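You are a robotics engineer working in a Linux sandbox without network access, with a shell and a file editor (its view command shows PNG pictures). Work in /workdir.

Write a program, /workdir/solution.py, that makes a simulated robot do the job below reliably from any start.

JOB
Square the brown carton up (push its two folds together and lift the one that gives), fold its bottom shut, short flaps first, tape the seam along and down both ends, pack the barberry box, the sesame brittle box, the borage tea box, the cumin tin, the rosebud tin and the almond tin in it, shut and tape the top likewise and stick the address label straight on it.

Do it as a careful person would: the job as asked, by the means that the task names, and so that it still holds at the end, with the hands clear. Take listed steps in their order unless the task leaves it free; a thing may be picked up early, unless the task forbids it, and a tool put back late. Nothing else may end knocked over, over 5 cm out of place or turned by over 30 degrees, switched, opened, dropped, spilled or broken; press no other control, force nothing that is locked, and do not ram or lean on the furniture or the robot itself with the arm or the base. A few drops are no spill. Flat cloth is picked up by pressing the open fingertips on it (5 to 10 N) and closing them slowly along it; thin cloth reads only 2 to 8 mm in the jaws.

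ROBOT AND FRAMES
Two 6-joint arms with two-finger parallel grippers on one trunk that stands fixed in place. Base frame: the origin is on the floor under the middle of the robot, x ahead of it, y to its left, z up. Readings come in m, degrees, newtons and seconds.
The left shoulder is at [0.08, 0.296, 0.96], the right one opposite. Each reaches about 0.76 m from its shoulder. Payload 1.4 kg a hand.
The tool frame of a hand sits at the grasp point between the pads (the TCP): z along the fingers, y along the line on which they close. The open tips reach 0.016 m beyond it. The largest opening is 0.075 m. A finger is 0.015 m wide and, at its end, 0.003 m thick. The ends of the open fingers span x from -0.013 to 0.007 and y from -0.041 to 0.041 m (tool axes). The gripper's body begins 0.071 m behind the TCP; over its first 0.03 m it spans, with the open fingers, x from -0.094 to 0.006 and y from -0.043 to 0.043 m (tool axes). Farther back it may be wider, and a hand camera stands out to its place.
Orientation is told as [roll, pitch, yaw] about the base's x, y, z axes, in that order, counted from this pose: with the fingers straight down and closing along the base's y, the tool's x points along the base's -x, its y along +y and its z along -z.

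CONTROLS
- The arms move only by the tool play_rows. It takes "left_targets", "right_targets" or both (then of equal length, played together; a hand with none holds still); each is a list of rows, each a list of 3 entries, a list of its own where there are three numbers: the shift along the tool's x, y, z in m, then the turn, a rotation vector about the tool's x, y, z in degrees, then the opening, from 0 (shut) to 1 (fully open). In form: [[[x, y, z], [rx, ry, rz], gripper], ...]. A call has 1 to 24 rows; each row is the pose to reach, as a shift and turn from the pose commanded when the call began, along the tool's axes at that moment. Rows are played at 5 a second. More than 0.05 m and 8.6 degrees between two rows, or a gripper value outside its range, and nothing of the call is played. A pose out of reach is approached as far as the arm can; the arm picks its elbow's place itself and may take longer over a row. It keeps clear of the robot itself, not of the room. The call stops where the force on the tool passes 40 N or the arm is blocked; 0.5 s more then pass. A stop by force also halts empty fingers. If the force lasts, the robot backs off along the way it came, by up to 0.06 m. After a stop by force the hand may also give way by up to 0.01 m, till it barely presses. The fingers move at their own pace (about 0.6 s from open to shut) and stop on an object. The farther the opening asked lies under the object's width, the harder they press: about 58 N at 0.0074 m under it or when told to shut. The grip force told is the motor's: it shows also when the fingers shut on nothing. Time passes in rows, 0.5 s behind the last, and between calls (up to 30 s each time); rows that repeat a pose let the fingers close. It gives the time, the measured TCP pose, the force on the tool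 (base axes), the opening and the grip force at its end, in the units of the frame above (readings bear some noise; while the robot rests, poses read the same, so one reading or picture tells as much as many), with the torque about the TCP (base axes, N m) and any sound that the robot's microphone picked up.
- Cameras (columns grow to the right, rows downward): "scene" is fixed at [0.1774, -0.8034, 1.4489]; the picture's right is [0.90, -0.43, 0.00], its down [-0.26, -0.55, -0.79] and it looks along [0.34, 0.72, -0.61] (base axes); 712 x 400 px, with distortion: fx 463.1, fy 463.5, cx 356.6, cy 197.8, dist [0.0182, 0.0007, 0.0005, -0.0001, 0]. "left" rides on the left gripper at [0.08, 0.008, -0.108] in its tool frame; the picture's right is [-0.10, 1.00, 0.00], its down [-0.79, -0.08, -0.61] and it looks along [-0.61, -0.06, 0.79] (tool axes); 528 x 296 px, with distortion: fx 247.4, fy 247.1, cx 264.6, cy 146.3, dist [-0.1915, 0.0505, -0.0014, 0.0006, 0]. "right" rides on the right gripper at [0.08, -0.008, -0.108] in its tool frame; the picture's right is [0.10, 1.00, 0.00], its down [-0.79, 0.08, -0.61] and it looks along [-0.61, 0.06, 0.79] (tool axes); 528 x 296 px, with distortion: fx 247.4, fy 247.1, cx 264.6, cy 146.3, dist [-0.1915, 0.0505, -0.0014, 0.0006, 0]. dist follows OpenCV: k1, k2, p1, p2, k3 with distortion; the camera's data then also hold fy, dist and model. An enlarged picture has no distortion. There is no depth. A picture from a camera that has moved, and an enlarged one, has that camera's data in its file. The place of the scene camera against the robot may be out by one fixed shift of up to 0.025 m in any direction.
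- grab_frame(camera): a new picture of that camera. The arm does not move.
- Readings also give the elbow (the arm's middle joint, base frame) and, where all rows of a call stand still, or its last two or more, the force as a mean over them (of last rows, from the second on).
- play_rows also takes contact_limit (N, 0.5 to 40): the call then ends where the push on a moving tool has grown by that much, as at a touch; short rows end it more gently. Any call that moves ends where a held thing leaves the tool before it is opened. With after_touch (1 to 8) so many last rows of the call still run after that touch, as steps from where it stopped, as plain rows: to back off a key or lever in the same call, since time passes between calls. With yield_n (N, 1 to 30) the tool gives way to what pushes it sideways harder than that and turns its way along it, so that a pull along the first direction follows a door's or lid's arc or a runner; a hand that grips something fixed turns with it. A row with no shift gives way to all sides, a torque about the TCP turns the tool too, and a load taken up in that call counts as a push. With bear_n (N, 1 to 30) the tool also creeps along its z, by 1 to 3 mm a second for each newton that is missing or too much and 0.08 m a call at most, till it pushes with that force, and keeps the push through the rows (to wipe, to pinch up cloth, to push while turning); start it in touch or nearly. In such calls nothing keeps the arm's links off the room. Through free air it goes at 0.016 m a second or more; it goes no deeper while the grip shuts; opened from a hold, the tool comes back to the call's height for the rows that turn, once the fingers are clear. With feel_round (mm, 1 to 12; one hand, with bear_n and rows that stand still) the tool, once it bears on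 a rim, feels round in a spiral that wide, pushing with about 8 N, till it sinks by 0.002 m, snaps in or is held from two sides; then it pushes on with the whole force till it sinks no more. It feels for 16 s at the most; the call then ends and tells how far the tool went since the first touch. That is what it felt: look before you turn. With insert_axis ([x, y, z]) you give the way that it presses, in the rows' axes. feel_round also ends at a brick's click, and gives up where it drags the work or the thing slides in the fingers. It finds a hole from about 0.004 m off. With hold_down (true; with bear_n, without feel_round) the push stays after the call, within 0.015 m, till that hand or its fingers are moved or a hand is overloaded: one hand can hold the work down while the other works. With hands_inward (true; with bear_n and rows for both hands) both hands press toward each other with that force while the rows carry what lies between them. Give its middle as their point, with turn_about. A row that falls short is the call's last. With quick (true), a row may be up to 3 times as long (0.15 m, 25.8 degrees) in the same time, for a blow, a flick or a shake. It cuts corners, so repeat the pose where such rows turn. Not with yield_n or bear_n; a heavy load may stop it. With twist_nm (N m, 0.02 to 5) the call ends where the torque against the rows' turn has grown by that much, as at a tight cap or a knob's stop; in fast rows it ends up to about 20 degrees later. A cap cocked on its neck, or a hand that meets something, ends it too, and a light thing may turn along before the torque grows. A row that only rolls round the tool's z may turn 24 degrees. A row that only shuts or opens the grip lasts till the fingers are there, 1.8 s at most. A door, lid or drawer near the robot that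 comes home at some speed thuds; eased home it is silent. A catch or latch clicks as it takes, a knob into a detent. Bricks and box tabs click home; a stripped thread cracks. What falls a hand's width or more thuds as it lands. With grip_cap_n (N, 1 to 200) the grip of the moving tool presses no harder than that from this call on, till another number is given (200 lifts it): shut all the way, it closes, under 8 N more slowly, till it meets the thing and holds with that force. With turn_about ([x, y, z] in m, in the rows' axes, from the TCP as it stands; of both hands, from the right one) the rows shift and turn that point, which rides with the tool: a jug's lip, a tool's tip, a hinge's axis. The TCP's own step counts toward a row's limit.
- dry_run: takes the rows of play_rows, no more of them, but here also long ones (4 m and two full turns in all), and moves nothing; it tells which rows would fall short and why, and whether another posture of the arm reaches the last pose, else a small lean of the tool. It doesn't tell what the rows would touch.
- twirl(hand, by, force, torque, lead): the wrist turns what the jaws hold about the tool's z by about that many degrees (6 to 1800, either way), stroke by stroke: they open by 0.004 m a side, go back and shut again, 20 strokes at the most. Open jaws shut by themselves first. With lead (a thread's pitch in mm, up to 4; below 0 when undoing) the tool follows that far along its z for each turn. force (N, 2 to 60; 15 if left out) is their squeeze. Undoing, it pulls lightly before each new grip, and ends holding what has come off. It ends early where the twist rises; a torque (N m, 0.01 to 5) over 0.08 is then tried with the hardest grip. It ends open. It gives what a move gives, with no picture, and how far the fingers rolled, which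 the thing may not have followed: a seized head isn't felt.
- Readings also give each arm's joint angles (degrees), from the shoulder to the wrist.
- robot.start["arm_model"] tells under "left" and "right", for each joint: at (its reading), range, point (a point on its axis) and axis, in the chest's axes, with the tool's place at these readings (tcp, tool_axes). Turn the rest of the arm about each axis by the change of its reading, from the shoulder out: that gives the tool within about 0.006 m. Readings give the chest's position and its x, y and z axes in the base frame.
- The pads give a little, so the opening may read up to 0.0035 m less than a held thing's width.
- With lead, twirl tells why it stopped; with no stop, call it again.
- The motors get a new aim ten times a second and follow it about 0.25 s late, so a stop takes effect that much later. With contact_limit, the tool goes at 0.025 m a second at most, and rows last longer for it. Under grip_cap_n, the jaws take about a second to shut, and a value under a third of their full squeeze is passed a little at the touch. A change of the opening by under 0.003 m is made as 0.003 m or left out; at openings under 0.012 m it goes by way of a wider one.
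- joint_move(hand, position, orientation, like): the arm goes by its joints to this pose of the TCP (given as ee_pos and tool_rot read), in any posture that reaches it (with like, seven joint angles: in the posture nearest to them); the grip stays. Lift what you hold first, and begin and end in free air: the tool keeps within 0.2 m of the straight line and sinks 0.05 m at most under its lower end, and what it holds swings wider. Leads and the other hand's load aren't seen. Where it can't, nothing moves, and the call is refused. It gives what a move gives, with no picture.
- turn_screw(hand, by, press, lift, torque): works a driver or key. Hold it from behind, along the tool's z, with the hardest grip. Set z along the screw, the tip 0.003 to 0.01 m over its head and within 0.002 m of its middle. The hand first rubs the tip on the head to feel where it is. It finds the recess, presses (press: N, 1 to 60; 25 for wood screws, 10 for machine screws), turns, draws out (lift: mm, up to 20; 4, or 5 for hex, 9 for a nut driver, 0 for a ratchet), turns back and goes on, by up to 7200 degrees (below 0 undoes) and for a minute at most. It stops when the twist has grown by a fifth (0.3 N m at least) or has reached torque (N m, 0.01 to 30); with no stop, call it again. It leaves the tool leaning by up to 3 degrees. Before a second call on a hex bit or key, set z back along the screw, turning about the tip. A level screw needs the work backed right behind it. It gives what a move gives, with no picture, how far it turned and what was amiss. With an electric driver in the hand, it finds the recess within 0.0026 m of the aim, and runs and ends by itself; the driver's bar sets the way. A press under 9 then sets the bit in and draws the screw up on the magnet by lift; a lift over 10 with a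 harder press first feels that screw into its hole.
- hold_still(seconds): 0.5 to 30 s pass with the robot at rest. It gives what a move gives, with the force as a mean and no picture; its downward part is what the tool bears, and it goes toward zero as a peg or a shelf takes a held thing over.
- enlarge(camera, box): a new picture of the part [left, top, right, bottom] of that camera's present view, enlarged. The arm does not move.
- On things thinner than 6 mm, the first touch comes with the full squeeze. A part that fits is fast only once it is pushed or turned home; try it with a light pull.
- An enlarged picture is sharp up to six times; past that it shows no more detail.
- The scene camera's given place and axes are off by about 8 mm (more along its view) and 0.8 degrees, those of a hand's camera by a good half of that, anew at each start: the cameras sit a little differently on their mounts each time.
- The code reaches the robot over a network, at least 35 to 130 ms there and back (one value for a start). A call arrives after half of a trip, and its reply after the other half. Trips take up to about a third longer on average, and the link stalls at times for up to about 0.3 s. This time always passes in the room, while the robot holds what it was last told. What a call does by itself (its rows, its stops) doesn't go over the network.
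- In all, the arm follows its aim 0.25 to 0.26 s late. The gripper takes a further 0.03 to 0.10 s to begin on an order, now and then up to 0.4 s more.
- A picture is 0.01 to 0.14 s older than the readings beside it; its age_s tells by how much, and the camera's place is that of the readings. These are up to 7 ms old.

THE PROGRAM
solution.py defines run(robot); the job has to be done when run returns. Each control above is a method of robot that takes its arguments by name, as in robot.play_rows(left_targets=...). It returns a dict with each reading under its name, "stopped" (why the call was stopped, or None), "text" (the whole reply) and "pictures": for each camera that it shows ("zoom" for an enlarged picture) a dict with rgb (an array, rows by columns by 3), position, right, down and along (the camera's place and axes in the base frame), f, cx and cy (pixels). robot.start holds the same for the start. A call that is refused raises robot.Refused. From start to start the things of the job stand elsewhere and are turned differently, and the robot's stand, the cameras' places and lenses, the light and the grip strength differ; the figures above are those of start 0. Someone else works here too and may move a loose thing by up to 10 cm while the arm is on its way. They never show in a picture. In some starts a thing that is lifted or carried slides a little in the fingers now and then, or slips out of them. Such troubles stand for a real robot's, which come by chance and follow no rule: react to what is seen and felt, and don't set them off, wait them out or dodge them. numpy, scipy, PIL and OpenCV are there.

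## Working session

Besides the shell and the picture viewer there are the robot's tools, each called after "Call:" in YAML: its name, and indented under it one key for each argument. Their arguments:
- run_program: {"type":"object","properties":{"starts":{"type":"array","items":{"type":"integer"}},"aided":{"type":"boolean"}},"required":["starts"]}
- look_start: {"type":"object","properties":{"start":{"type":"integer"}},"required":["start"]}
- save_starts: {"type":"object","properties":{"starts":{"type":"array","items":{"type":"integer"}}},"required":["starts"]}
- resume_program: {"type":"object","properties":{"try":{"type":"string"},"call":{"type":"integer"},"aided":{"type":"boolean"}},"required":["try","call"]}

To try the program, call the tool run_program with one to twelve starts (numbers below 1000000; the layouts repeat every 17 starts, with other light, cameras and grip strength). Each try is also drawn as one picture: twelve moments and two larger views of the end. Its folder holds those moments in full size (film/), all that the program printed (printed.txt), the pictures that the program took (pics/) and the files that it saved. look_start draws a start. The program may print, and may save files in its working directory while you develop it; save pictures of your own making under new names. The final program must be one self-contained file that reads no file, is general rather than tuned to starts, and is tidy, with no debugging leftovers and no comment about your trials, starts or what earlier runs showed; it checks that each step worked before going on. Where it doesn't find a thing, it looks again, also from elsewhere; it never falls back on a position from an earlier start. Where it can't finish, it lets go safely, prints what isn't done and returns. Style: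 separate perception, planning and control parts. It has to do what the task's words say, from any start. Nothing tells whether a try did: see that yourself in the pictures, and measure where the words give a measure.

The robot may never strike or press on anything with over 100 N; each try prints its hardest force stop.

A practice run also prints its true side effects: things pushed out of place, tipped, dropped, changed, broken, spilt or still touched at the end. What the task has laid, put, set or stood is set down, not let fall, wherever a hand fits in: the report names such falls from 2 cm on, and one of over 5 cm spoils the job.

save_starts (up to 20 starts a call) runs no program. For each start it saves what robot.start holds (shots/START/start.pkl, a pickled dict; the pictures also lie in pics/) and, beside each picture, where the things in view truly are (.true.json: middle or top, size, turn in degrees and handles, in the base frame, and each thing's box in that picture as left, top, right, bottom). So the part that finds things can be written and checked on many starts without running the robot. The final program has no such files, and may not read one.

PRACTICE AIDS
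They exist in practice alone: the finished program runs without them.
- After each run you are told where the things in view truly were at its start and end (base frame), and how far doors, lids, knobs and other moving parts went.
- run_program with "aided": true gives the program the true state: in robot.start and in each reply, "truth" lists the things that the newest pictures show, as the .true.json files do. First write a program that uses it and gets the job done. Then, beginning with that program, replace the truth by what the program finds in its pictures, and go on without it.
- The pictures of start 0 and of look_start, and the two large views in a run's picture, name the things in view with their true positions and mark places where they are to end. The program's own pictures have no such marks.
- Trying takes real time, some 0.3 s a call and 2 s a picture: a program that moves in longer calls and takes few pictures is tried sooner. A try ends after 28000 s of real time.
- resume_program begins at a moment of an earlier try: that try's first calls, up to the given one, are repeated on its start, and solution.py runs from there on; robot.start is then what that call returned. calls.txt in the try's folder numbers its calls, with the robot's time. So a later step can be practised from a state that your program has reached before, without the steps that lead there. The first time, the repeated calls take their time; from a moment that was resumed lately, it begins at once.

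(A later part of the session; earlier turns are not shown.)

```bash
cd /workdir; cat src/g_eyes.py; cat dev/x_tour.py dev/lib.py dev/res.py
```

```text
# ======================================================================================
# Looking: taking pictures, and the first survey
# ======================================================================================

# Postures high over the table that show all of it, and move every joint widely.
TOUR = {
    "left": [(32, -34, 157, 21, -50, 94), (23, 10, 151, -77, -53, 81), (-24, -42, 128, 59, 50, 93), (-25, -6, 128, 31, 58, 101),
             (-47, 0, 125, 27, 56, 97), (-46, 22, 108, 68, 71, 44), (-51, 9, 117, 23, 26, 12), (-55, 54, 47, 76, 39, -96),
             (-54, 22, 100, 55, 24, -102), (-34, -51, 124, 67, -9, -101), (-41, -49, 134, 64, 18, -84), (6, -2, 162, -28, -73, -101),
             (12, 33, 99, 67, -67, -59), (33, 35, 74, 60, -30, 32), (44, 22, 95, 53, -32, 56), (43, -4, 103, 67, -27, 43)],
    "right": [(-39, 22, 85, 77, 27, -34), (-41, 30, 83, 70, 52, -44), (-5, 37, 99, 28, 70, 89), (36, 16, 74, 67, 12, 108),
              (43, 4, 124, -24, -16, 105), (42, -42, 120, 76, -3, 72), (30, -31, 152, 10, 3, -41), (53, -5, 154, 11, -72, -83),
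              (21, 15, 111, 51, -60, -78), (49, 33, 103, 57, -73, -66), (43, 10, 87, 77, -42, -70), (7, 30, 86, 51, 38, -83),
              (-38, 2, 151, -41, 72, -107), (-28, 25, 139, -69, 64, -76), (-6, -17, 136, 20, 8, 6), (-13, -47, 120, 74, 42, 58)],
}


def arm_parts(arm, q, width):
    """The corners of the convex parts of an arm."""
    points, tool = arm_frames(arm.hand, q)
    ball = np.vstack([np.eye(3), -np.eye(3), UNIT_BLOCK / math.sqrt(3)]) * 1.1
    wrist = arm_balls(Arm(arm.hand), q, 0)[-LINK_BALLS - len(WRIST_BALLS):-LINK_BALLS]
    camera = apply(tool, [(-0.01, 0, -0.12), (0.092, 0, -0.115)])
    parts = [apply(tool, part) for part in hand_parts(width)]
    parts += [np.vstack([points[k] + ball * 0.045, points[k + 1] + ball * 0.045]) for k in (0, 1)]
    parts += [np.vstack([row[:3] + ball * row[3] for row in wrist] + [apply(tool, (-0.044, 0, -0.09)) + ball * 0.03]),
              np.vstack([camera[0] + ball * 0.008, camera[1] + ball * 0.008]), camera[1] + ball * 0.025]
    return [apply(arm.stand, part) for part in parts]


class Eyes:
    def __init__(self, hands):
        self.hands, self.calibration, self.white, self.overview = hands, Calibration(), {}, None

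    def view(self, camera, box=None):
        robot, hands = self.hands.robot, self.hands
        reply = robot.grab_frame(camera=camera) if box is None else robot.enlarge(camera=camera, box=box)
        view = View(camera, reply["pictures"][camera if box is None else "zoom"])
        view.robot = {hand: (hands.angles[hand] + hands.slack(hand), hands.width(hand)) for hand in HANDS}
        if camera in HANDS:
            view.joints, view.mount = view.robot[camera][0], inverse(hands.read_pose(camera)) @ view.told
        elif box is None:
            self.overview = view
        return self.finish(view)

    def finish(self, view):
        """Set a view's place, screens and colours by what is known now."""
        view.place = self.calibration.place(view)
        parts = []
        for hand, (q, width) in view.robot.items():
            arm = self.calibration.arms[hand]
            parts += arm_parts(arm, q + arm.offsets, width)[:3 if hand == view.camera else None]
        view.screen(parts)
        if view.classes is None and view.camera in self.white:
            view.develop(self.white[view.camera])
        return view

    def scene_at(self, point, radius):
        """The scene camera's view of what lies round a point, enlarged."""
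        whole = self.overview
        whole.place = self.calibration.place(whole)
        middle, half = whole.project(point)[0], radius * whole.focal[0] / max(0.1, whole.local(point)[0, 2])
        half = np.minimum(whole.size * max(half / whole.size[1], 1 / 12), (whole.size - 1) / 2)
        middle = np.clip(middle, half, whole.size - 1 - half)
        return self.view("scene", [int(v) for v in (*(middle - half), *(middle + half))])

    def tour(self):
        views = [self.view("scene")] + [self.scene_at(vec(0.45, y, TABLE), 0.2) for y in (-0.35, 0, 0.35)]
        for hand in HANDS:
            for posture in TOUR[hand]:
                self.hands.travel(hand, vec(*posture), 0)
                views.append(self.view(hand))
            self.hands.park(hand)
        return views

    def adopt(self, calibration, views):
        self.calibration = calibration
        self.hands.arms = calibration.arms
        for view in views:
            self.finish(view)

    def survey(self, views):
        """Calibrate on the tour's views and fill the world with what they show."""
        world, matches = self.hands.world, Matches(views)
        self.adopt(self.calibration.by_features(views, matches), views)
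        self.white = {camera: table_colour([v for v in views if v.camera == camera]) for camera in HANDS + ("scene",)}
        close = [view for view in map(self.finish, views) if view.camera in HANDS]
        for reaches in ((10, 6), (5, 4, 3), ()):
            world.outline = find_table(close)
            self.find_all(close)
            shapes = [(solids_of(name, place), place[:3, 3]) for name, place in world.places.items()]
            shapes += [(world.carton.solids(), world.carton.centre)] if world.carton else []
            for reach in reaches:
                self.adopt(self.calibration.by_outlines(views, matches, shapes, reach), views)
        world.fixed = [slab((world.outline[:, 0].min() - 0.01, -1, 0), (1.2, 1, TABLE))]
        world.fixed += find_tall_things(matches.points(self.calibration.places(views)), world.outline)

    def find_all(self, views):
        """Look for every thing that is not known yet, and fit the others anew."""
        world = self.hands.world
        world.carton = find_flat_carton(views, self.free_cells("carton"))
        for name in (GUN, LABEL, *GOODS):
            place = find_thing(name, views, self.free_cells(name), world.solids(name, "carton")[2:], 0.22)
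            if place is not None:
                world.places[name] = place

    # Looking again as the work goes on

    def view_from(self, hand, point, range_=0.33, dip=55, swing=0):
        """Take a hand to where it sees a point, and look."""
        bearing = heading(point - ARM_BASE[hand]) + swing
        self.hands.travel(hand, viewpoint(self.hands.space(hand), point, range_, bearing, dip))
        return self.view(hand)

    def spot(self, name, views):
        """Fit a loose thing where it was, or seek it anywhere in the views; whether it was found."""
        world = self.hands.world
        others = world.solids(name)[1:]
        if name in world.places:
            place, fit = fit_thing(name, world.places[name], views, (0.01, 0.01, 8), others, reaches=(0.012, 0.008, 0.005))
            if fit.good(0.7):
                world.places[name] = place
                return True
        place = find_thing(name, views, self.free_cells(name), others, 0.55)
        if place is not None:
            world.places[name] = place
        return place is not None

    def free_cells(self, name):
        """The cells of the table where a thing may be, which leaves out things of like colour."""
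        world = self.hands.world
        area = cells_in(world.outline, -0.02)
        if name in GOODS and GUN in world.places:
            for solid in solids_of(GUN, world.places[GUN])[1:3]:
                area &= ~cells_near(solid.place[:3, 3], solid.half.max() + 0.005)
        if name in GOODS and LABEL in world.places:
            area &= ~cells_near(apply(world.places[LABEL], X * 0.026), 0.08)
        return area

    def seek(self, name, hand):
        """Look for a thing from more and more places."""
        views = []
        last = self.hands.world.places.get(name, pose((0.42, 0.3 * SIDE[hand], TABLE)))
        middle = vec(*middle_of(name, last)[:2], TABLE)
        for who, point, range_, swing in ((hand, middle, 0.3, 0), (hand, middle, 0.36, 40), (hand, middle, 0.36, -40),
                                          (hand, vec(0.45, 0.1 * SIDE[hand], TABLE), 0.4, 0),
                                          (hand, vec(0.45, 0.45 * SIDE[hand], TABLE), 0.4, 0)):
            views.append(self.view_from(who, point, range_, 65, swing))
            if self.spot(name, views):
                return
        raise Trouble(f"the {name} is not to be seen")

    def fit_carton(self, shape, guess, spread, views):
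        """Fit the carton as shape(*values) gives it, from the guess or from places round it."""
        world = self.hands.world
        others = world.solids("carton")[1:]
        best = None
        for step in ((0, 0), (0.04, 0), (-0.04, 0), (0, 0.04), (0, -0.04), (0.07, 0.07), (0.07, -0.07), (-0.07, 0.07), (-0.07, -0.07)):
            start = np.array(guess, float)
            start[:2] += step
            fit = Fit(lambda values: shape(*values).solids(), start, spread, views, (0.04, 0.025, 0.015, 0.008, 0.005), others)
            best = fit if best is None or fit.count > best.count else best
            if best.good(0.7):
                break
        if not best.good(0.5):
            raise Trouble("the carton is not as it should be")
        world.carton = shape(*best.values)
        return best

    def views_of_carton(self, *hands, range_=0.36):
        return [self.view_from(hand, self.hands.world.carton.centre, range_) for hand in hands]

    def carton_on_side(self, views, shear=None, doubt=0.5):
        carton = self.hands.world.carton
        guess = (*carton.wall("front")[0][:2], heading(carton.u), shear or carton.shear)
        return self.fit_carton(Carton.on_side, guess, (0.03, 0.03, 10, doubt), views)

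    def carton_standing(self, views, shear=0.1, flaps=(0.1, 0.1, 0.1, 0.1), spread=(0.03, 0.03, 10)):
        """shear and flaps tell by how many degrees these may differ from what is known."""
        carton = self.hands.world.carton
        guess = (*carton.centre[:2], heading(carton.u), carton.shear, *carton.flaps.values())
        return self.fit_carton(lambda x, y, degrees, angle, *angles: Carton.standing(x, y, degrees, angle, angles, carton.foot),
                               guess, (*spread, shear, *flaps), views)
def run(robot):
    global ROBOT; ROBOT=robot=Proxy(robot)
    H=Hands(robot,World()); E=Eyes(H)
    try:
        for h in HANDS: H.resync(h)
        H.park(*HANDS); V=E.tour(); dump((H,E,V,TRUTH),'tour.pkl'); t=time.time(); E.survey(V); log(round(time.time()-t),errs(H.world,TRUTH))
        slim(E); dump((H,E,TRUTH),'w.pkl')
    except Trouble: log(traceback.format_exc())
import glob,pickle,sys,os,time
for _f in sorted(glob.glob('/workdir/src/*.py')): exec(compile(open(_f).read(),_f,'exec'))
np.set_printoptions(precision=4,suppress=True,linewidth=170)
exec(open('/workdir/dev/harness.py').read().replace("open('log.txt', 'w')","sys.stdout"))
def log(*a): print(*a)
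def load(p): return undump(open(glob.glob(p)[0],'rb').read())
def overlay(v,solids,box=None,size=330,found=True):
    im=v.rgb.copy(); px=v.project(corners_of(solids)); c=(px.min(0)+px.max(0))/2; h=max(20,(px.max(0)-px.min(0)).max()*.6); k=size/(2*h)
    im=cv2.warpAffine(im,np.array([[k,0,size/2-k*c[0]],[0,k,size/2-k*c[1]]]),(size,size),flags=cv2.INTER_CUBIC)
    f=lambda p:tuple(np.clip((p-c)*k+size/2,-9999,9999).round().astype(int).tolist())
    rows=outline(v,solids,5); C=corners_of(solids)
    for r in rows:
        p=v.project(C[int(r[0])]+(C[int(r[1])]-C[int(r[0])])*r[2])[0]; cv2.circle(im,f(p),1,(0,255,0) if r[6] else (0,255,255),-1)
        if r[6] and found: cv2.line(im,f(p),f(p+r[3:5]*(r[5]-p@r[3:5])),(255,0,255),1)
    return im
def sheet(ims,n=4,name='view/a.png'):
    ims=list(ims); ims+=[ims[0]*0]*(-len(ims)%n); cv2.imwrite(name,np.vstack([np.hstack(ims[i:i+n]) for i in range(0,len(ims),n)])[:,:,::-1])
def true_gun(T):
    g=T['red tape gun']; return lying(*g['centre'][:2],g['yaw']+180*(abs(wrap(g['yaw']))>90),.77)@pose((.1425,-.0515,0))
import json
def truth_of(n):
    T={}
    for f in sorted(glob.glob(f'/workdir/shots/{n}/pics/*.true.json')):
        d=json.load(open(f)); d=d if isinstance(d,list) else next(v for v in d.values() if isinstance(v,list))
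        for t in d: T[t['name']]=t
    return T
PAL=dict(red=(220,30,30),pink=(255,140,200),purple=(150,0,200),blue=(0,80,255),green=(0,160,0),yellow=(230,200,0),orange=(255,130,0),brown=(170,120,60),white=(255,255,255))
def topmap(W,extra=(),balls=(),text='',k=330):
    im=np.full((int(.75*k),int(1.5*k),3),60,np.uint8); f=lambda p:np.column_stack([(.75-p[:,1])*k,(.85-p[:,0])*k]).astype(np.int32)
    cv2.fillConvexPoly(im,f(W.outline),(200,200,180))
    for s in W.solids()[1:]:
        C=s.corners()
        if s.half.max()>.2: C=np.vstack([C[1::2],[a+(b-a)*(TABLE-a[2])/(b[2]-a[2]) for a,b in zip(C[::2],C[1::2])]])
        cv2.fillConvexPoly(im,cv2.convexHull(f(C)),PAL.get(s.colour,(110,110,110)))
    for s in extra: cv2.polylines(im,[cv2.convexHull(f(s.corners()))],True,(0,0,0))
    for B in balls:
        for p in f(B): cv2.circle(im,tuple(p.tolist()),1,(0,90,200),-1)
    for p in f(np.array([(.44,0),*[b[:2] for b in ARM_BASE.values()]])): cv2.drawMarker(im,tuple(p.tolist()),(0,0,0),0,8)
    cv2.putText(im,text,(3,14),0,.5,(255,255,0),1); return im
np.set_printoptions(legacy='1.25')
import sys,glob,pickle,numpy as np
d=glob.glob('/workdir/runs/'+sys.argv[1]+'*')[0]; call=int(sys.argv[2])
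t=[float(l.split()[1]) for l in open(d+'/calls.txt') if l.split() and l.split()[0]==str(call)][0]
R=pickle.load(open(glob.glob(d+'/**/moves.pkl',recursive=True)[0],'rb'))
r=[x for x in R if x[0]<=t+0.06][-1]
print('CMD0={'+','.join(f"'{h}':np.array({r[1][h].tolist()})" for h in r[1])+'}')
print('GRIP0=',r[4] if len(r)>4 else None)
```

```bash
cd /workdir; cat src/c_see.py
```

```text
# ======================================================================================
# Perception: pictures, outlines, and the fitting of shapes to them
# ======================================================================================

# Hue from and to, least and most saturation, least and most brightness; all against the table's colour.
COLOURS = {
    "white": (80, 140, 0.06, 0.24, 0.9, 9), "dark": (0, 360, 0, 0.6, 0, 0.5),
    "red": (-16, 13, 0.4, 9, 0.17, 9), "pink": (14, 48, 0.27, 0.9, 0.2, 9), "purple": (54, 92, 0.27, 9, 0.2, 9),
    "blue": (104, 150, 0.3, 9, 0.27, 9), "green": (172, 250, 0.2, 9, 0.17, 9), "yellow": (-95, -69, 0.38, 9, 0.17, 9),
    "orange": (-69, -45, 0.52, 9, 0.17, 9), "brown": (-68, -32, 0.13, 0.52, 0.15, 9),
}
COLOUR_BIT = {name: 1 << k for k, name in enumerate(COLOURS)}
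EDGE_BIAS = 0.001  # coloured outlines show about this much inside the true ones


def sample(image, pixels, how=cv2.INTER_NEAREST):
    pixels = np.clip(pixels, -9, 9999).astype(np.float32)
    return cv2.remap(image, pixels[..., 0], pixels[..., 1], how, borderMode=cv2.BORDER_REPLICATE)


class View:
    """One picture, the place of its camera, and the parts of the robot that may hide things in it."""

    def __init__(self, camera, picture):
        self.camera, self.rgb = camera, picture["rgb"]
        self.size = vec(self.rgb.shape[1], self.rgb.shape[0])
        self.focal, self.middle = vec(picture["f"], picture.get("fy", picture["f"])), vec(picture["cx"], picture["cy"])
        self.lens = np.asarray(picture.get("dist", np.zeros(5)), float)
        axes = np.column_stack([picture["right"], picture["down"], picture["along"]])
        self.place = self.told = pose(picture["position"], Rotation.from_matrix(axes).as_matrix())
        self.screens, self.open = [], np.ones(self.rgb.shape[:2], np.uint8)
        self.joints = self.mount = self.white = self.classes = None

    def develop(self, white):
        """Sort the pixels by colour."""
        self.white = white.astype(np.float32)
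        light = cv2.GaussianBlur((self.rgb.astype(np.float32) + 4) / self.white, (0, 0), 0.7)
        red, green, blue = np.moveaxis(np.log(light), 2, 0)
        hue, saturation, bright = np.degrees(np.arctan2(blue - green, red - green)), np.hypot(blue - green, red - green), light.max(2)
        self.classes = np.zeros(hue.shape, np.uint16)
        for name, (first, last, pale, deep, dark, light) in COLOURS.items():
            fits = ((hue - first) % 360 < last - first) & (saturation >= pale) & (saturation < deep) & (bright > dark) & (bright < light)
            self.classes[fits] |= COLOUR_BIT[name]

    def screen(self, parts):
        """Note convex parts, each given by its corners, that hide what lies behind them."""
        self.screens, hidden = [], np.zeros(self.rgb.shape[:2], np.uint8)
        for corners in parts:
            depths = self.local(corners)[:, 2]
            if depths.min() > 0.01:
                order, flat = self.hull(corners)
                self.screens.append((flat, depths.min()))
                ring = np.vstack([corners[order] + (corners[np.roll(order, -1)] - corners[order]) * k for k in (0, 0.3, 0.6)])
                cv2.fillConvexPoly(hidden, cv2.convexHull(np.clip(self.project(ring), -3000, 3000).astype(np.int32)), 1)
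        self.open = 1 - cv2.dilate(hidden, np.ones((13, 13), np.uint8))

    def local(self, points, place=None):
        place = self.place if place is None else place
        return (np.atleast_2d(points) - place[:3, 3]) @ place[:3, :3]

    def project(self, points, place=None):
        local = self.local(points, place)
        x, y = local[:, :2].T / np.maximum(local[:, 2], 0.005)
        k1, k2, p1, p2 = self.lens[:4]
        r = x * x + y * y
        scale = 1 + k1 * r + k2 * r * r
        bent = np.column_stack([x * scale + 2 * p1 * x * y + p2 * (r + 2 * x * x), y * scale + p1 * (r + 2 * y * y) + 2 * p2 * x * y])
        return bent * self.focal + self.middle

    def directions(self, pixels):
        """Unit rays through pixels, in the camera's axes."""
        flat = cv2.undistortPoints(((pixels - self.middle) / self.focal)[:, None], np.eye(3), self.lens)[:, 0]
        rays = np.column_stack([flat, np.ones(len(flat))])
        return rays / np.linalg.norm(rays, axis=1, keepdims=True)

    def within(self, pixels, border=0):
        return np.all((pixels >= border) & (pixels <= self.size - 1 - border), axis=1)

    def hull(self, corners):
        local = self.local(corners)
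        flat = local[:, :2] / np.maximum(local[:, 2:], 0.005)
        order = cv2.convexHull(flat.astype(np.float32), returnPoints=False)[:, 0]
        return order, flat[order]

    def shows(self, points, *colours):
        """For each point: whether it is in open view, and whether its pixel has one of the colours."""
        pixels = self.project(points)
        seen = self.within(pixels, 1) & (self.local(points)[:, 2] > 0.03)
        column, row = np.where(seen[:, None], np.rint(pixels), 0).astype(int).T
        seen &= self.open[row, column] > 0
        return seen, seen & (self.classes[row, column] & sum(COLOUR_BIT[c] for c in colours) > 0)


def table_colour(views):
    """The colour of the bare table in one camera's pictures."""
    grid = np.array([(x, y, TABLE) for x in np.arange(0.33, 0.65, 0.015) for y in np.arange(-0.55, 0.55, 0.015)])
    found = []
    for view in views:
        pixels = view.project(grid)
        column, row = pixels[view.within(pixels) & (view.local(grid)[:, 2] > 0.05)].astype(int).T
        found.append(cv2.blur(view.rgb, (3, 3))[row, column][view.open[row, column] > 0])
    logs = np.log(np.vstack(found) + 4.0)
    logs = logs[logs.mean(1) > np.percentile(logs.mean(1), 30)]
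    tints = logs[:, ::2] - logs[:, 1:2]
    usual = np.median(tints[tints[:, 0] < np.percentile(tints[:, 0], 60)], axis=0)
    return np.exp(np.median(logs[np.linalg.norm(tints - usual, axis=1) < 0.05], axis=0))


def corners_of(solids):
    return np.vstack([s.corners(EDGE_BIAS * (s.colour not in ("brown", "white"))) for s in solids])


def outline(view, solids, reach, others=()):
    """Seek the solids' outline within reach pixels. Rows: corner, corner, share, normal (2), where found, whether found."""
    corners = corners_of(solids)
    ends = np.cumsum([len(UNIT_DRUM if s.round else UNIT_BLOCK) for s in solids])
    groups = np.split(np.arange(len(corners)), ends[:-1])
    bodies = [corners[group] for group in groups] + [s.corners() for s in others]
    every = [*solids, *others]
    colours = [s.colour for s in every]
    hulls, depths = [view.hull(body) for body in bodies], [view.local(body)[:, 2] for body in bodies]
    rows, pixel = [np.zeros((0, 7))], 1 / view.focal[0]
    for k, (group, (order, flat)) in enumerate(zip(groups, hulls)):
        if colours[k] is None or depths[k].min() < 0.02 or len(order) < 3:
            continue
        lengths = np.linalg.norm(np.roll(flat, -1, 0) - flat, axis=1) / pixel
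        stops = np.cumsum(lengths)
        marks = np.arange(1, stops[-1], max(4, stops[-1] / 120))
        edge = np.searchsorted(stops, marks)
        share = 1 - (stops[edge] - marks) / lengths[edge]
        a, b = group[order[edge]], group[np.roll(order, -1)[edge]]
        points = corners[a] + (corners[b] - corners[a]) * share[:, None]
        pixels, local = view.project(points), view.local(points)
        along = view.project(points + (corners[b] - corners[a]) * 1e-3) - pixels
        normals = along[:, ::-1] * vec(1, -1) / (np.linalg.norm(along, axis=1, keepdims=True) + 1e-12)
        at, keep = local[:, :2] / local[:, 2:], view.within(pixels, 4)
        for j, (_, other) in enumerate(hulls):
            if j != k and len(other) > 2 and depths[j].min() > 0.01 and keep.any():
                if colours[j] == colours[k]:
                    keep &= (depth_inside(other, at + normals * 0.7 * pixel) < 0) & (depth_inside(other, at + normals * 6 * pixel) < 0)
                else:
                    keep &= (depth_inside(other, at) < -2 * pixel) | ~every[j].hides(view.place[:3, 3], points)
        for other, depth in view.screens:
            if len(other) > 2 and keep.any():
                keep &= (depth_inside(other, at) < -5 * pixel) | (local[:, 2] < depth)
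        if keep.any():
            rows.append(np.column_stack([a[keep], b[keep], share[keep], normals[keep],
                                         *find_edges(view, colours[k], pixels[keep], normals[keep], reach)]))
    return np.vstack(rows)


def find_edges(view, colour, pixels, normals, reach):
    """Where a colour ends along each normal, as a coordinate along that normal, and whether it does."""
    steps = np.arange(-reach - 4, reach + 5)
    lines = pixels[:, None] + normals[:, None] * steps[:, None]
    inside = (sample(view.classes, lines) & COLOUR_BIT[colour] > 0).astype(float)
    score = ndimage.correlate1d(inside, vec(1, 1, 1, 0, -1, -1, -1) / 3, axis=1)[:, 4:-4]
    best, row = np.argmax(score - 0.3 * np.abs(steps[4:-4]) / reach, axis=1), np.arange(len(pixels))
    red, green, blue = np.moveaxis(sample(view.rgb, lines, cv2.INTER_LINEAR) / view.white, 2, 0)
    hue = sum(COLOURS[colour][:2]) / 2
    tint = blue if colour == "white" else (red - green) * cosd(hue) + (blue - green) * sind(hue)
    near = ndimage.gaussian_filter1d(tint, 0.7, axis=1)[row[:, None], best[:, None] + np.arange(1, 8)]
    fall = np.maximum(near[:, :-1] - near[:, 1:], 0) ** 2 + 1e-9
    edge = pixels + normals * (best - reach + fall @ np.arange(-2.5, 3) / fall.sum(1))[:, None]
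    return np.sum(edge * normals, axis=1), (score[row, best] > 0.6) & view.within(edge, 3)


def misses(view, corners, rows, place=None):
    """How far an outline lies from its edges in the picture, in milliradians."""
    a, b = corners[rows[:, 0].astype(int)], corners[rows[:, 1].astype(int)]
    pixels = view.project(a + (b - a) * rows[:, 2:3], place)
    return (np.sum(pixels * rows[:, 3:5], axis=1) - rows[:, 5]) * 1000 / view.focal[0]


class Fit:
    """A shape, solids(values), fitted to its outline in some views. spread is how far the guess may be off."""

    def __init__(self, solids, guess, spread, views, reaches=(0.03, 0.015, 0.008, 0.005), others=()):
        guess, spread = np.asarray(guess, float), np.asarray(spread, float)
        x = np.zeros(len(guess))
        ranges = [max(0.1, np.linalg.norm(view.local(corners_of(solids(guess)).mean(0)))) for view in views]
        for reach in reaches:
            shape = solids(guess + x * spread)
            rows = [outline(view, shape, int(np.clip(reach / far * view.focal[0], 3, 60)), others) for view, far in zip(views, ranges)]
            found = [r[r[:, 6] > 0] for r in rows]

            def residuals(y):
                corners = corners_of(solids(guess + y * spread))
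                return np.concatenate([misses(view, corners, r) * far for view, r, far in zip(views, found, ranges)])

            x, doubt = robust_fit(residuals, x, reach * 300, weight=0.05)
        self.values, self.doubt = guess + x * spread, doubt * spread
        self.count = int(np.sum(np.abs(residuals(x)) < 3))
        self.share = self.count / max(1, sum(map(len, rows)))

    def good(self, share=0.55, count=25):
        return self.share >= share and self.count >= count


def shift_and_turn(place, values):
    return turned_about(shifted(place, vec(values[0], values[1], 0)), place[:3, 3] + vec(values[0], values[1], 0), Z, values[2])


def fit_thing(name, place, views, spread=(0.02, 0.02, 20), others=(), **options):
    """Fit a thing that rests on a level surface; gives its place and the fit."""
    fit = Fit(lambda values: solids_of(name, shift_and_turn(place, values)), np.zeros(3), spread, views, others=others, **options)
    return shift_and_turn(place, fit.values), fit


# ======================================================================================
# Perception: finding things on the table
# ======================================================================================

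CELL = 0.005
GRID = np.stack(np.meshgrid(np.arange(0.12, 0.95, CELL), np.arange(-0.85, 0.85, CELL), indexing="ij"), -1)


def votes(views, z, *colours, doubt=0.7):
    """For each cell of a level grid: the share of the views that show one of the colours there."""
    points = np.column_stack([GRID.reshape(-1, 2), np.full(GRID[..., 0].size, z)])
    seen, hits = np.sum([view.shows(points, *colours) for view in views], axis=0)
    return (hits / (seen + doubt)).reshape(GRID.shape[:2])


def cells_near(point, radius):
    return np.linalg.norm(GRID - point[:2], axis=2) < radius


def cells_in(polygon, margin=0.0):
    return depth_inside(polygon, GRID.reshape(-1, 2)).reshape(GRID.shape[:2]) > margin


def peak(shares, size):
    smooth = ndimage.uniform_filter(shares, round(size / CELL))
    return GRID[smooth > 0.97 * smooth.max()].mean(0), smooth.max()


def patch(mask, bridge=3):
    """The cells of the largest patch of a mask."""
    labels, count = ndimage.label(ndimage.binary_opening(ndimage.binary_closing(mask, iterations=bridge), iterations=2))
    return GRID[labels == 1 + np.argmax(np.bincount(labels.ravel())[1:])] if count else None


def rectangle(cells):
    """Middle and heading of the long side of the least rectangle round some cells."""
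    middle, sides, degrees = cv2.minAreaRect(cells.astype(np.float32))
    return np.array(middle), degrees + 90 * (sides[0] < sides[1])


def find_table(views):
    """The corners of the table, from the straight edges in a plan of it put together from all views."""
    points = np.column_stack([GRID.reshape(-1, 2), np.full(GRID[..., 0].size, TABLE)])
    steps, counts = np.zeros((2, *GRID.shape[:2], 3)), np.zeros((2, *GRID.shape[:2], 1))
    for view in views:
        seen = view.shows(points)[0].reshape(*GRID.shape[:2], 1)
        logs = np.log(sample(view.rgb, view.project(points).reshape(GRID.shape), cv2.INTER_LINEAR) + 4.0)
        logs[..., ::2] = 3 * (logs[..., ::2] - logs[..., 1:2])
        for axis in (0, 1):
            both = np.roll(seen, -1, axis) & np.roll(seen, 1, axis)
            steps[axis] += both * np.clip(np.roll(logs, -1, axis) - np.roll(logs, 1, axis), -0.2, 0.2)
            counts[axis] += both
    steps /= counts + 1
    xs, ys = GRID[:, 0, 0], GRID[0, :, 1]
    across = np.linalg.norm(np.median(steps[0][:, np.abs(ys) < 0.55], axis=1), axis=1)
    front = xs[np.argmax(across * (xs > 0.17) * (xs < 0.42))]
    along = np.linalg.norm(np.median(steps[1][(xs > front + 0.02) & (xs < front + 0.4)], axis=0), axis=1)
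    width = round(TABLE_WIDTH / CELL)
    along = ndimage.uniform_filter1d(along, 3)
    right = ys[np.argmax(along[:-width] * along[width:])]
    left = right + TABLE_WIDTH
    return np.array([(front, right), (front + TABLE_DEPTH, right), (front + TABLE_DEPTH, left), (front, left)])


def nearest_views(views, point, count=8):
    seeing = [view for view in views if view.shows(point[None])[0][0]]
    return sorted(seeing, key=lambda view: np.linalg.norm(view.local(point)) / min(view.focal[0], 500))[:count] or views[:1]


def guess_gun(views, area):
    orange = ndimage.maximum_filter(ndimage.uniform_filter(votes(views, TABLE + 0.03, "orange"), 5), 25) > 0.3
    roll, strength = peak(votes(views, TABLE + 0.05, "orange", "red") * orange * area, 0.09)
    red = votes(views, TABLE + 0.04, "red")
    reach = [cells_near(roll + apply(lying(0, 0, a, 0), vec(-0.23, 0.037, 0) - ROLL)[:2], 0.025) for a in range(0, 360, 6)]
    axes = turn(Z, 6 * np.argmax([red[cells].sum() for cells in reach]))
    guess = pose(np.r_[roll, TABLE + GUN_HEIGHT] - axes @ ROLL, axes)
    return [guess] if strength > 0.1 else []


def guess_good(name, views, area):
    solid = GOODS[name]
    shares = votes(views, TABLE + solid.half[2], solid.colour) * area
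    middle, strength = peak(shares, 0.045)
    if strength < 0.15:
        return []
    return [lying(*middle, degrees, TABLE + solid.half[2]) for degrees in ((0,) if solid.round else (0, 45, 90, 135))]


def guess_label(views, area):
    white = votes(views, TABLE + LABEL_HEIGHT, "white")
    dark = ndimage.uniform_filter(votes(views, TABLE + 0.02, "dark"), 21)
    middle, strength = peak((white - ndimage.uniform_filter(white, 41)) * np.minimum(dark, 0.3) / 0.3 * area, 0.07)
    cells = patch((white > 0.5) & cells_near(middle, 0.1))
    if cells is None or strength < 0.1:
        return []
    middle, degrees = rectangle(cells)
    return [lying(*middle, wrap(degrees, 180), TABLE + LABEL_HEIGHT)]


def find_thing(name, views, area, others, share):
    """The place of a loose thing of which at least that share of the outline is seen, or None."""
    guesses = guess_gun(views, area) if name == GUN else guess_label(views, area) if name == LABEL else guess_good(name, views, area)
    fits = [fit_thing(name, guess, nearest_views(views, middle_of(name, guess)), others=others) for guess in guesses]
    place, fit = max(fits, key=lambda pair: pair[1].count, default=(None, None))
    return place if fit and fit.good(share) else None


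def fit_on_side(x, y, degrees, shear, views, spread=(0.02, 0.02, 8, 0.5), others=()):
    return Fit(lambda values: Carton.on_side(*values).solids(), (x, y, degrees, shear), spread, views, others=others)


def find_flat_carton(views, area):
    cells = patch((votes(views, TABLE + 0.008, "brown") > 0.5) & area)
    if cells is None:
        return None
    middle, degrees = rectangle(cells)
    degrees = 90 + wrap(degrees - 90, 180)
    front = middle + level(degrees)[:2] * Carton.WIDTH / 2
    fit = fit_on_side(*front, degrees, 2, nearest_views(views, np.r_[middle, TABLE]))
    return Carton.on_side(*fit.values) if fit.good(0.3) else None


# ======================================================================================
# Perception: calibration of arms and cameras from features that several views share
# ======================================================================================

SCENE_SPREAD = vec(0.015, 0.015, 0.02, 0.8, 0.8, 0.8)


def features(view):
    detector = cv2.SIFT_create(900, 3, 0.015, 10, 1.4, True)
    points, descriptors = detector.detectAndCompute(cv2.cvtColor(view.rgb, cv2.COLOR_RGB2GRAY), view.open)
    if len(points) < 5:
        return None
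    small = np.array([p.size < 8 for p in points])
    descriptors = np.sqrt(descriptors / descriptors.sum(1, keepdims=True))
    return view.directions(np.array([p.pt for p in points]))[small], descriptors[small]


class Matches:
    """Pairs of rays that show the same spot in two views."""

    def __init__(self, views):
        found = [features(view) if view.camera in HANDS else None for view in views]
        rows = [np.zeros((0, 8))]
        for i, j in itertools.combinations([k for k, f in enumerate(found) if f and len(f[0]) > 4], 2):
            likeness = found[i][1] @ found[j][1].T
            mine, best = np.arange(len(likeness)), likeness.argmax(1)
            top, mutual = likeness[mine, best], likeness.argmax(0)[best] == mine
            likeness[mine, best] = 0
            sure = np.flatnonzero(mutual & (top > 0.85) & (1 - top < 0.6 * (1 - likeness.max(1))))
            if len(sure) >= 5 and gap(views[i].place, views[j].place)[0] > 0.04:
                sure = sure[::1 + len(sure) // 30]
                rows.append(np.column_stack([np.tile((i, j), (len(sure), 1)), found[i][0][sure], found[j][0][best[sure]]]))
        self.rows = np.vstack(rows)

    def rays(self, places):
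        first, second = places[self.rows[:, 0].astype(int)], places[self.rows[:, 1].astype(int)]
        return (first[:, :3, 3], np.einsum("nij,nj->ni", first[:, :3, :3], self.rows[:, 2:5]),
                second[:, :3, 3], np.einsum("nij,nj->ni", second[:, :3, :3], self.rows[:, 5:]))

    def misses(self, places):
        """By how many milliradians each pair of rays fails to meet."""
        p, a, q, b = self.rays(places)
        across_a, across_b = np.cross(q - p, a), np.cross(q - p, b)
        return np.sum(across_a * b, axis=1) / np.sqrt(np.sum(across_a ** 2 + across_b ** 2, axis=1)) * 1000

    def points(self, places):
        p, a, q, b = self.rays(places)
        normal = np.cross(a, b)
        spread = np.sum(normal ** 2, axis=1)
        far = np.sum(np.cross(q - p, b) * normal, axis=1) / (spread + 1e-9)
        return (p + a * far[:, None])[(np.abs(self.misses(places)) < 3) & (spread > 0.04) & (far > 0.1)]


class Calibration:
    """Both arms' errors and the scene camera's, as one vector."""

    def __init__(self, x=np.zeros(40)):
        self.x = x
        self.arms = {"left": Arm("left", x[:17]), "right": Arm("right", x[17:34])}
        self.scene = nudge(x[34:40] * SCENE_SPREAD)

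    def tool(self, view):
        arm = self.arms[view.camera]
        return arm.pose_at(view.joints + arm.offsets)

    def place(self, view):
        if view.camera == "scene":
            return view.told @ self.scene
        return self.tool(view) @ view.mount @ self.arms[view.camera].mount

    def places(self, views):
        return np.array([self.place(view) for view in views])

    def by_features(self, views, matches):
        x = self.x
        for tolerance in (40, 15, 5, 2):
            x, _ = robust_fit(lambda y: matches.misses(Calibration(y).places(views)), x, tolerance, weight=1 / (4 * tolerance ** 2))
        return Calibration(x)

    def by_outlines(self, views, matches, shapes, reach):
        """Refine with shapes known to rest on the table: pairs of (solids, the point that they turn about)."""
        def moved(y):
            steps = y[40:].reshape(-1, 3) * vec(0.01, 0.01, 5)
            return corners_of([s.moved(shift_and_turn(pose(point), step) @ pose(-point))
                               for (group, point), step in zip(shapes, steps) for s in group])

        def residuals(y):
            places, corners = Calibration(y[:40]).places(views), moved(y)
            return np.concatenate([matches.misses(places)] + [misses(v, corners, r, p) / 2 for v, r, p in zip(views, rows, places)])

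        solids = [s for group, _ in shapes for s in group]
        rows = [outline(view, solids, round(reach * (view.focal[0] / 250 if view.camera == "scene" else 1))) for view in views]
        rows = [r[r[:, 6] > 0] for r in rows]
        x, _ = robust_fit(residuals, np.r_[self.x, np.zeros(3 * len(shapes))], reach * 0.9, weight=0.1, steps=5)
        return Calibration(x[:40])


def find_tall_things(points, table):
    """A box round the featured things that stand high at the back of the table."""
    high = points[(points[:, 2] > TABLE + 0.09) & (points[:, 2] < TABLE + 0.5) & (points[:, 0] > 0.55) & (points[:, 0] < 1.1)]
    high = high[depth_inside(table, high[:, :2]) > -0.05]
    if len(high) < 30:
        return []
    keep = np.ones(len(high), bool)
    for tolerance in (0.05, 0.02, 0.01, 0.005):
        middle = np.median(high[keep], axis=0)
        normal = np.linalg.svd(high[keep] - high[keep].mean(0), full_matrices=False)[2][2]
        keep = np.abs((high - middle) @ normal) <= max(tolerance, np.median(np.abs((high - middle) @ normal)))
    normal *= np.sign(normal[0])
    across = unit(cross(Z, normal))
    face = pose(high[keep].mean(0), np.column_stack([normal, across, cross(normal, across)]))
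    low, top = np.percentile(apply(inverse(face), high[keep]), (0.5, 99.5), axis=0)
    return [slab((-0.008, low[1] - 0.05, -0.4), (0.2, top[1] + 0.05, top[2] + 0.04)).moved(face)]
```

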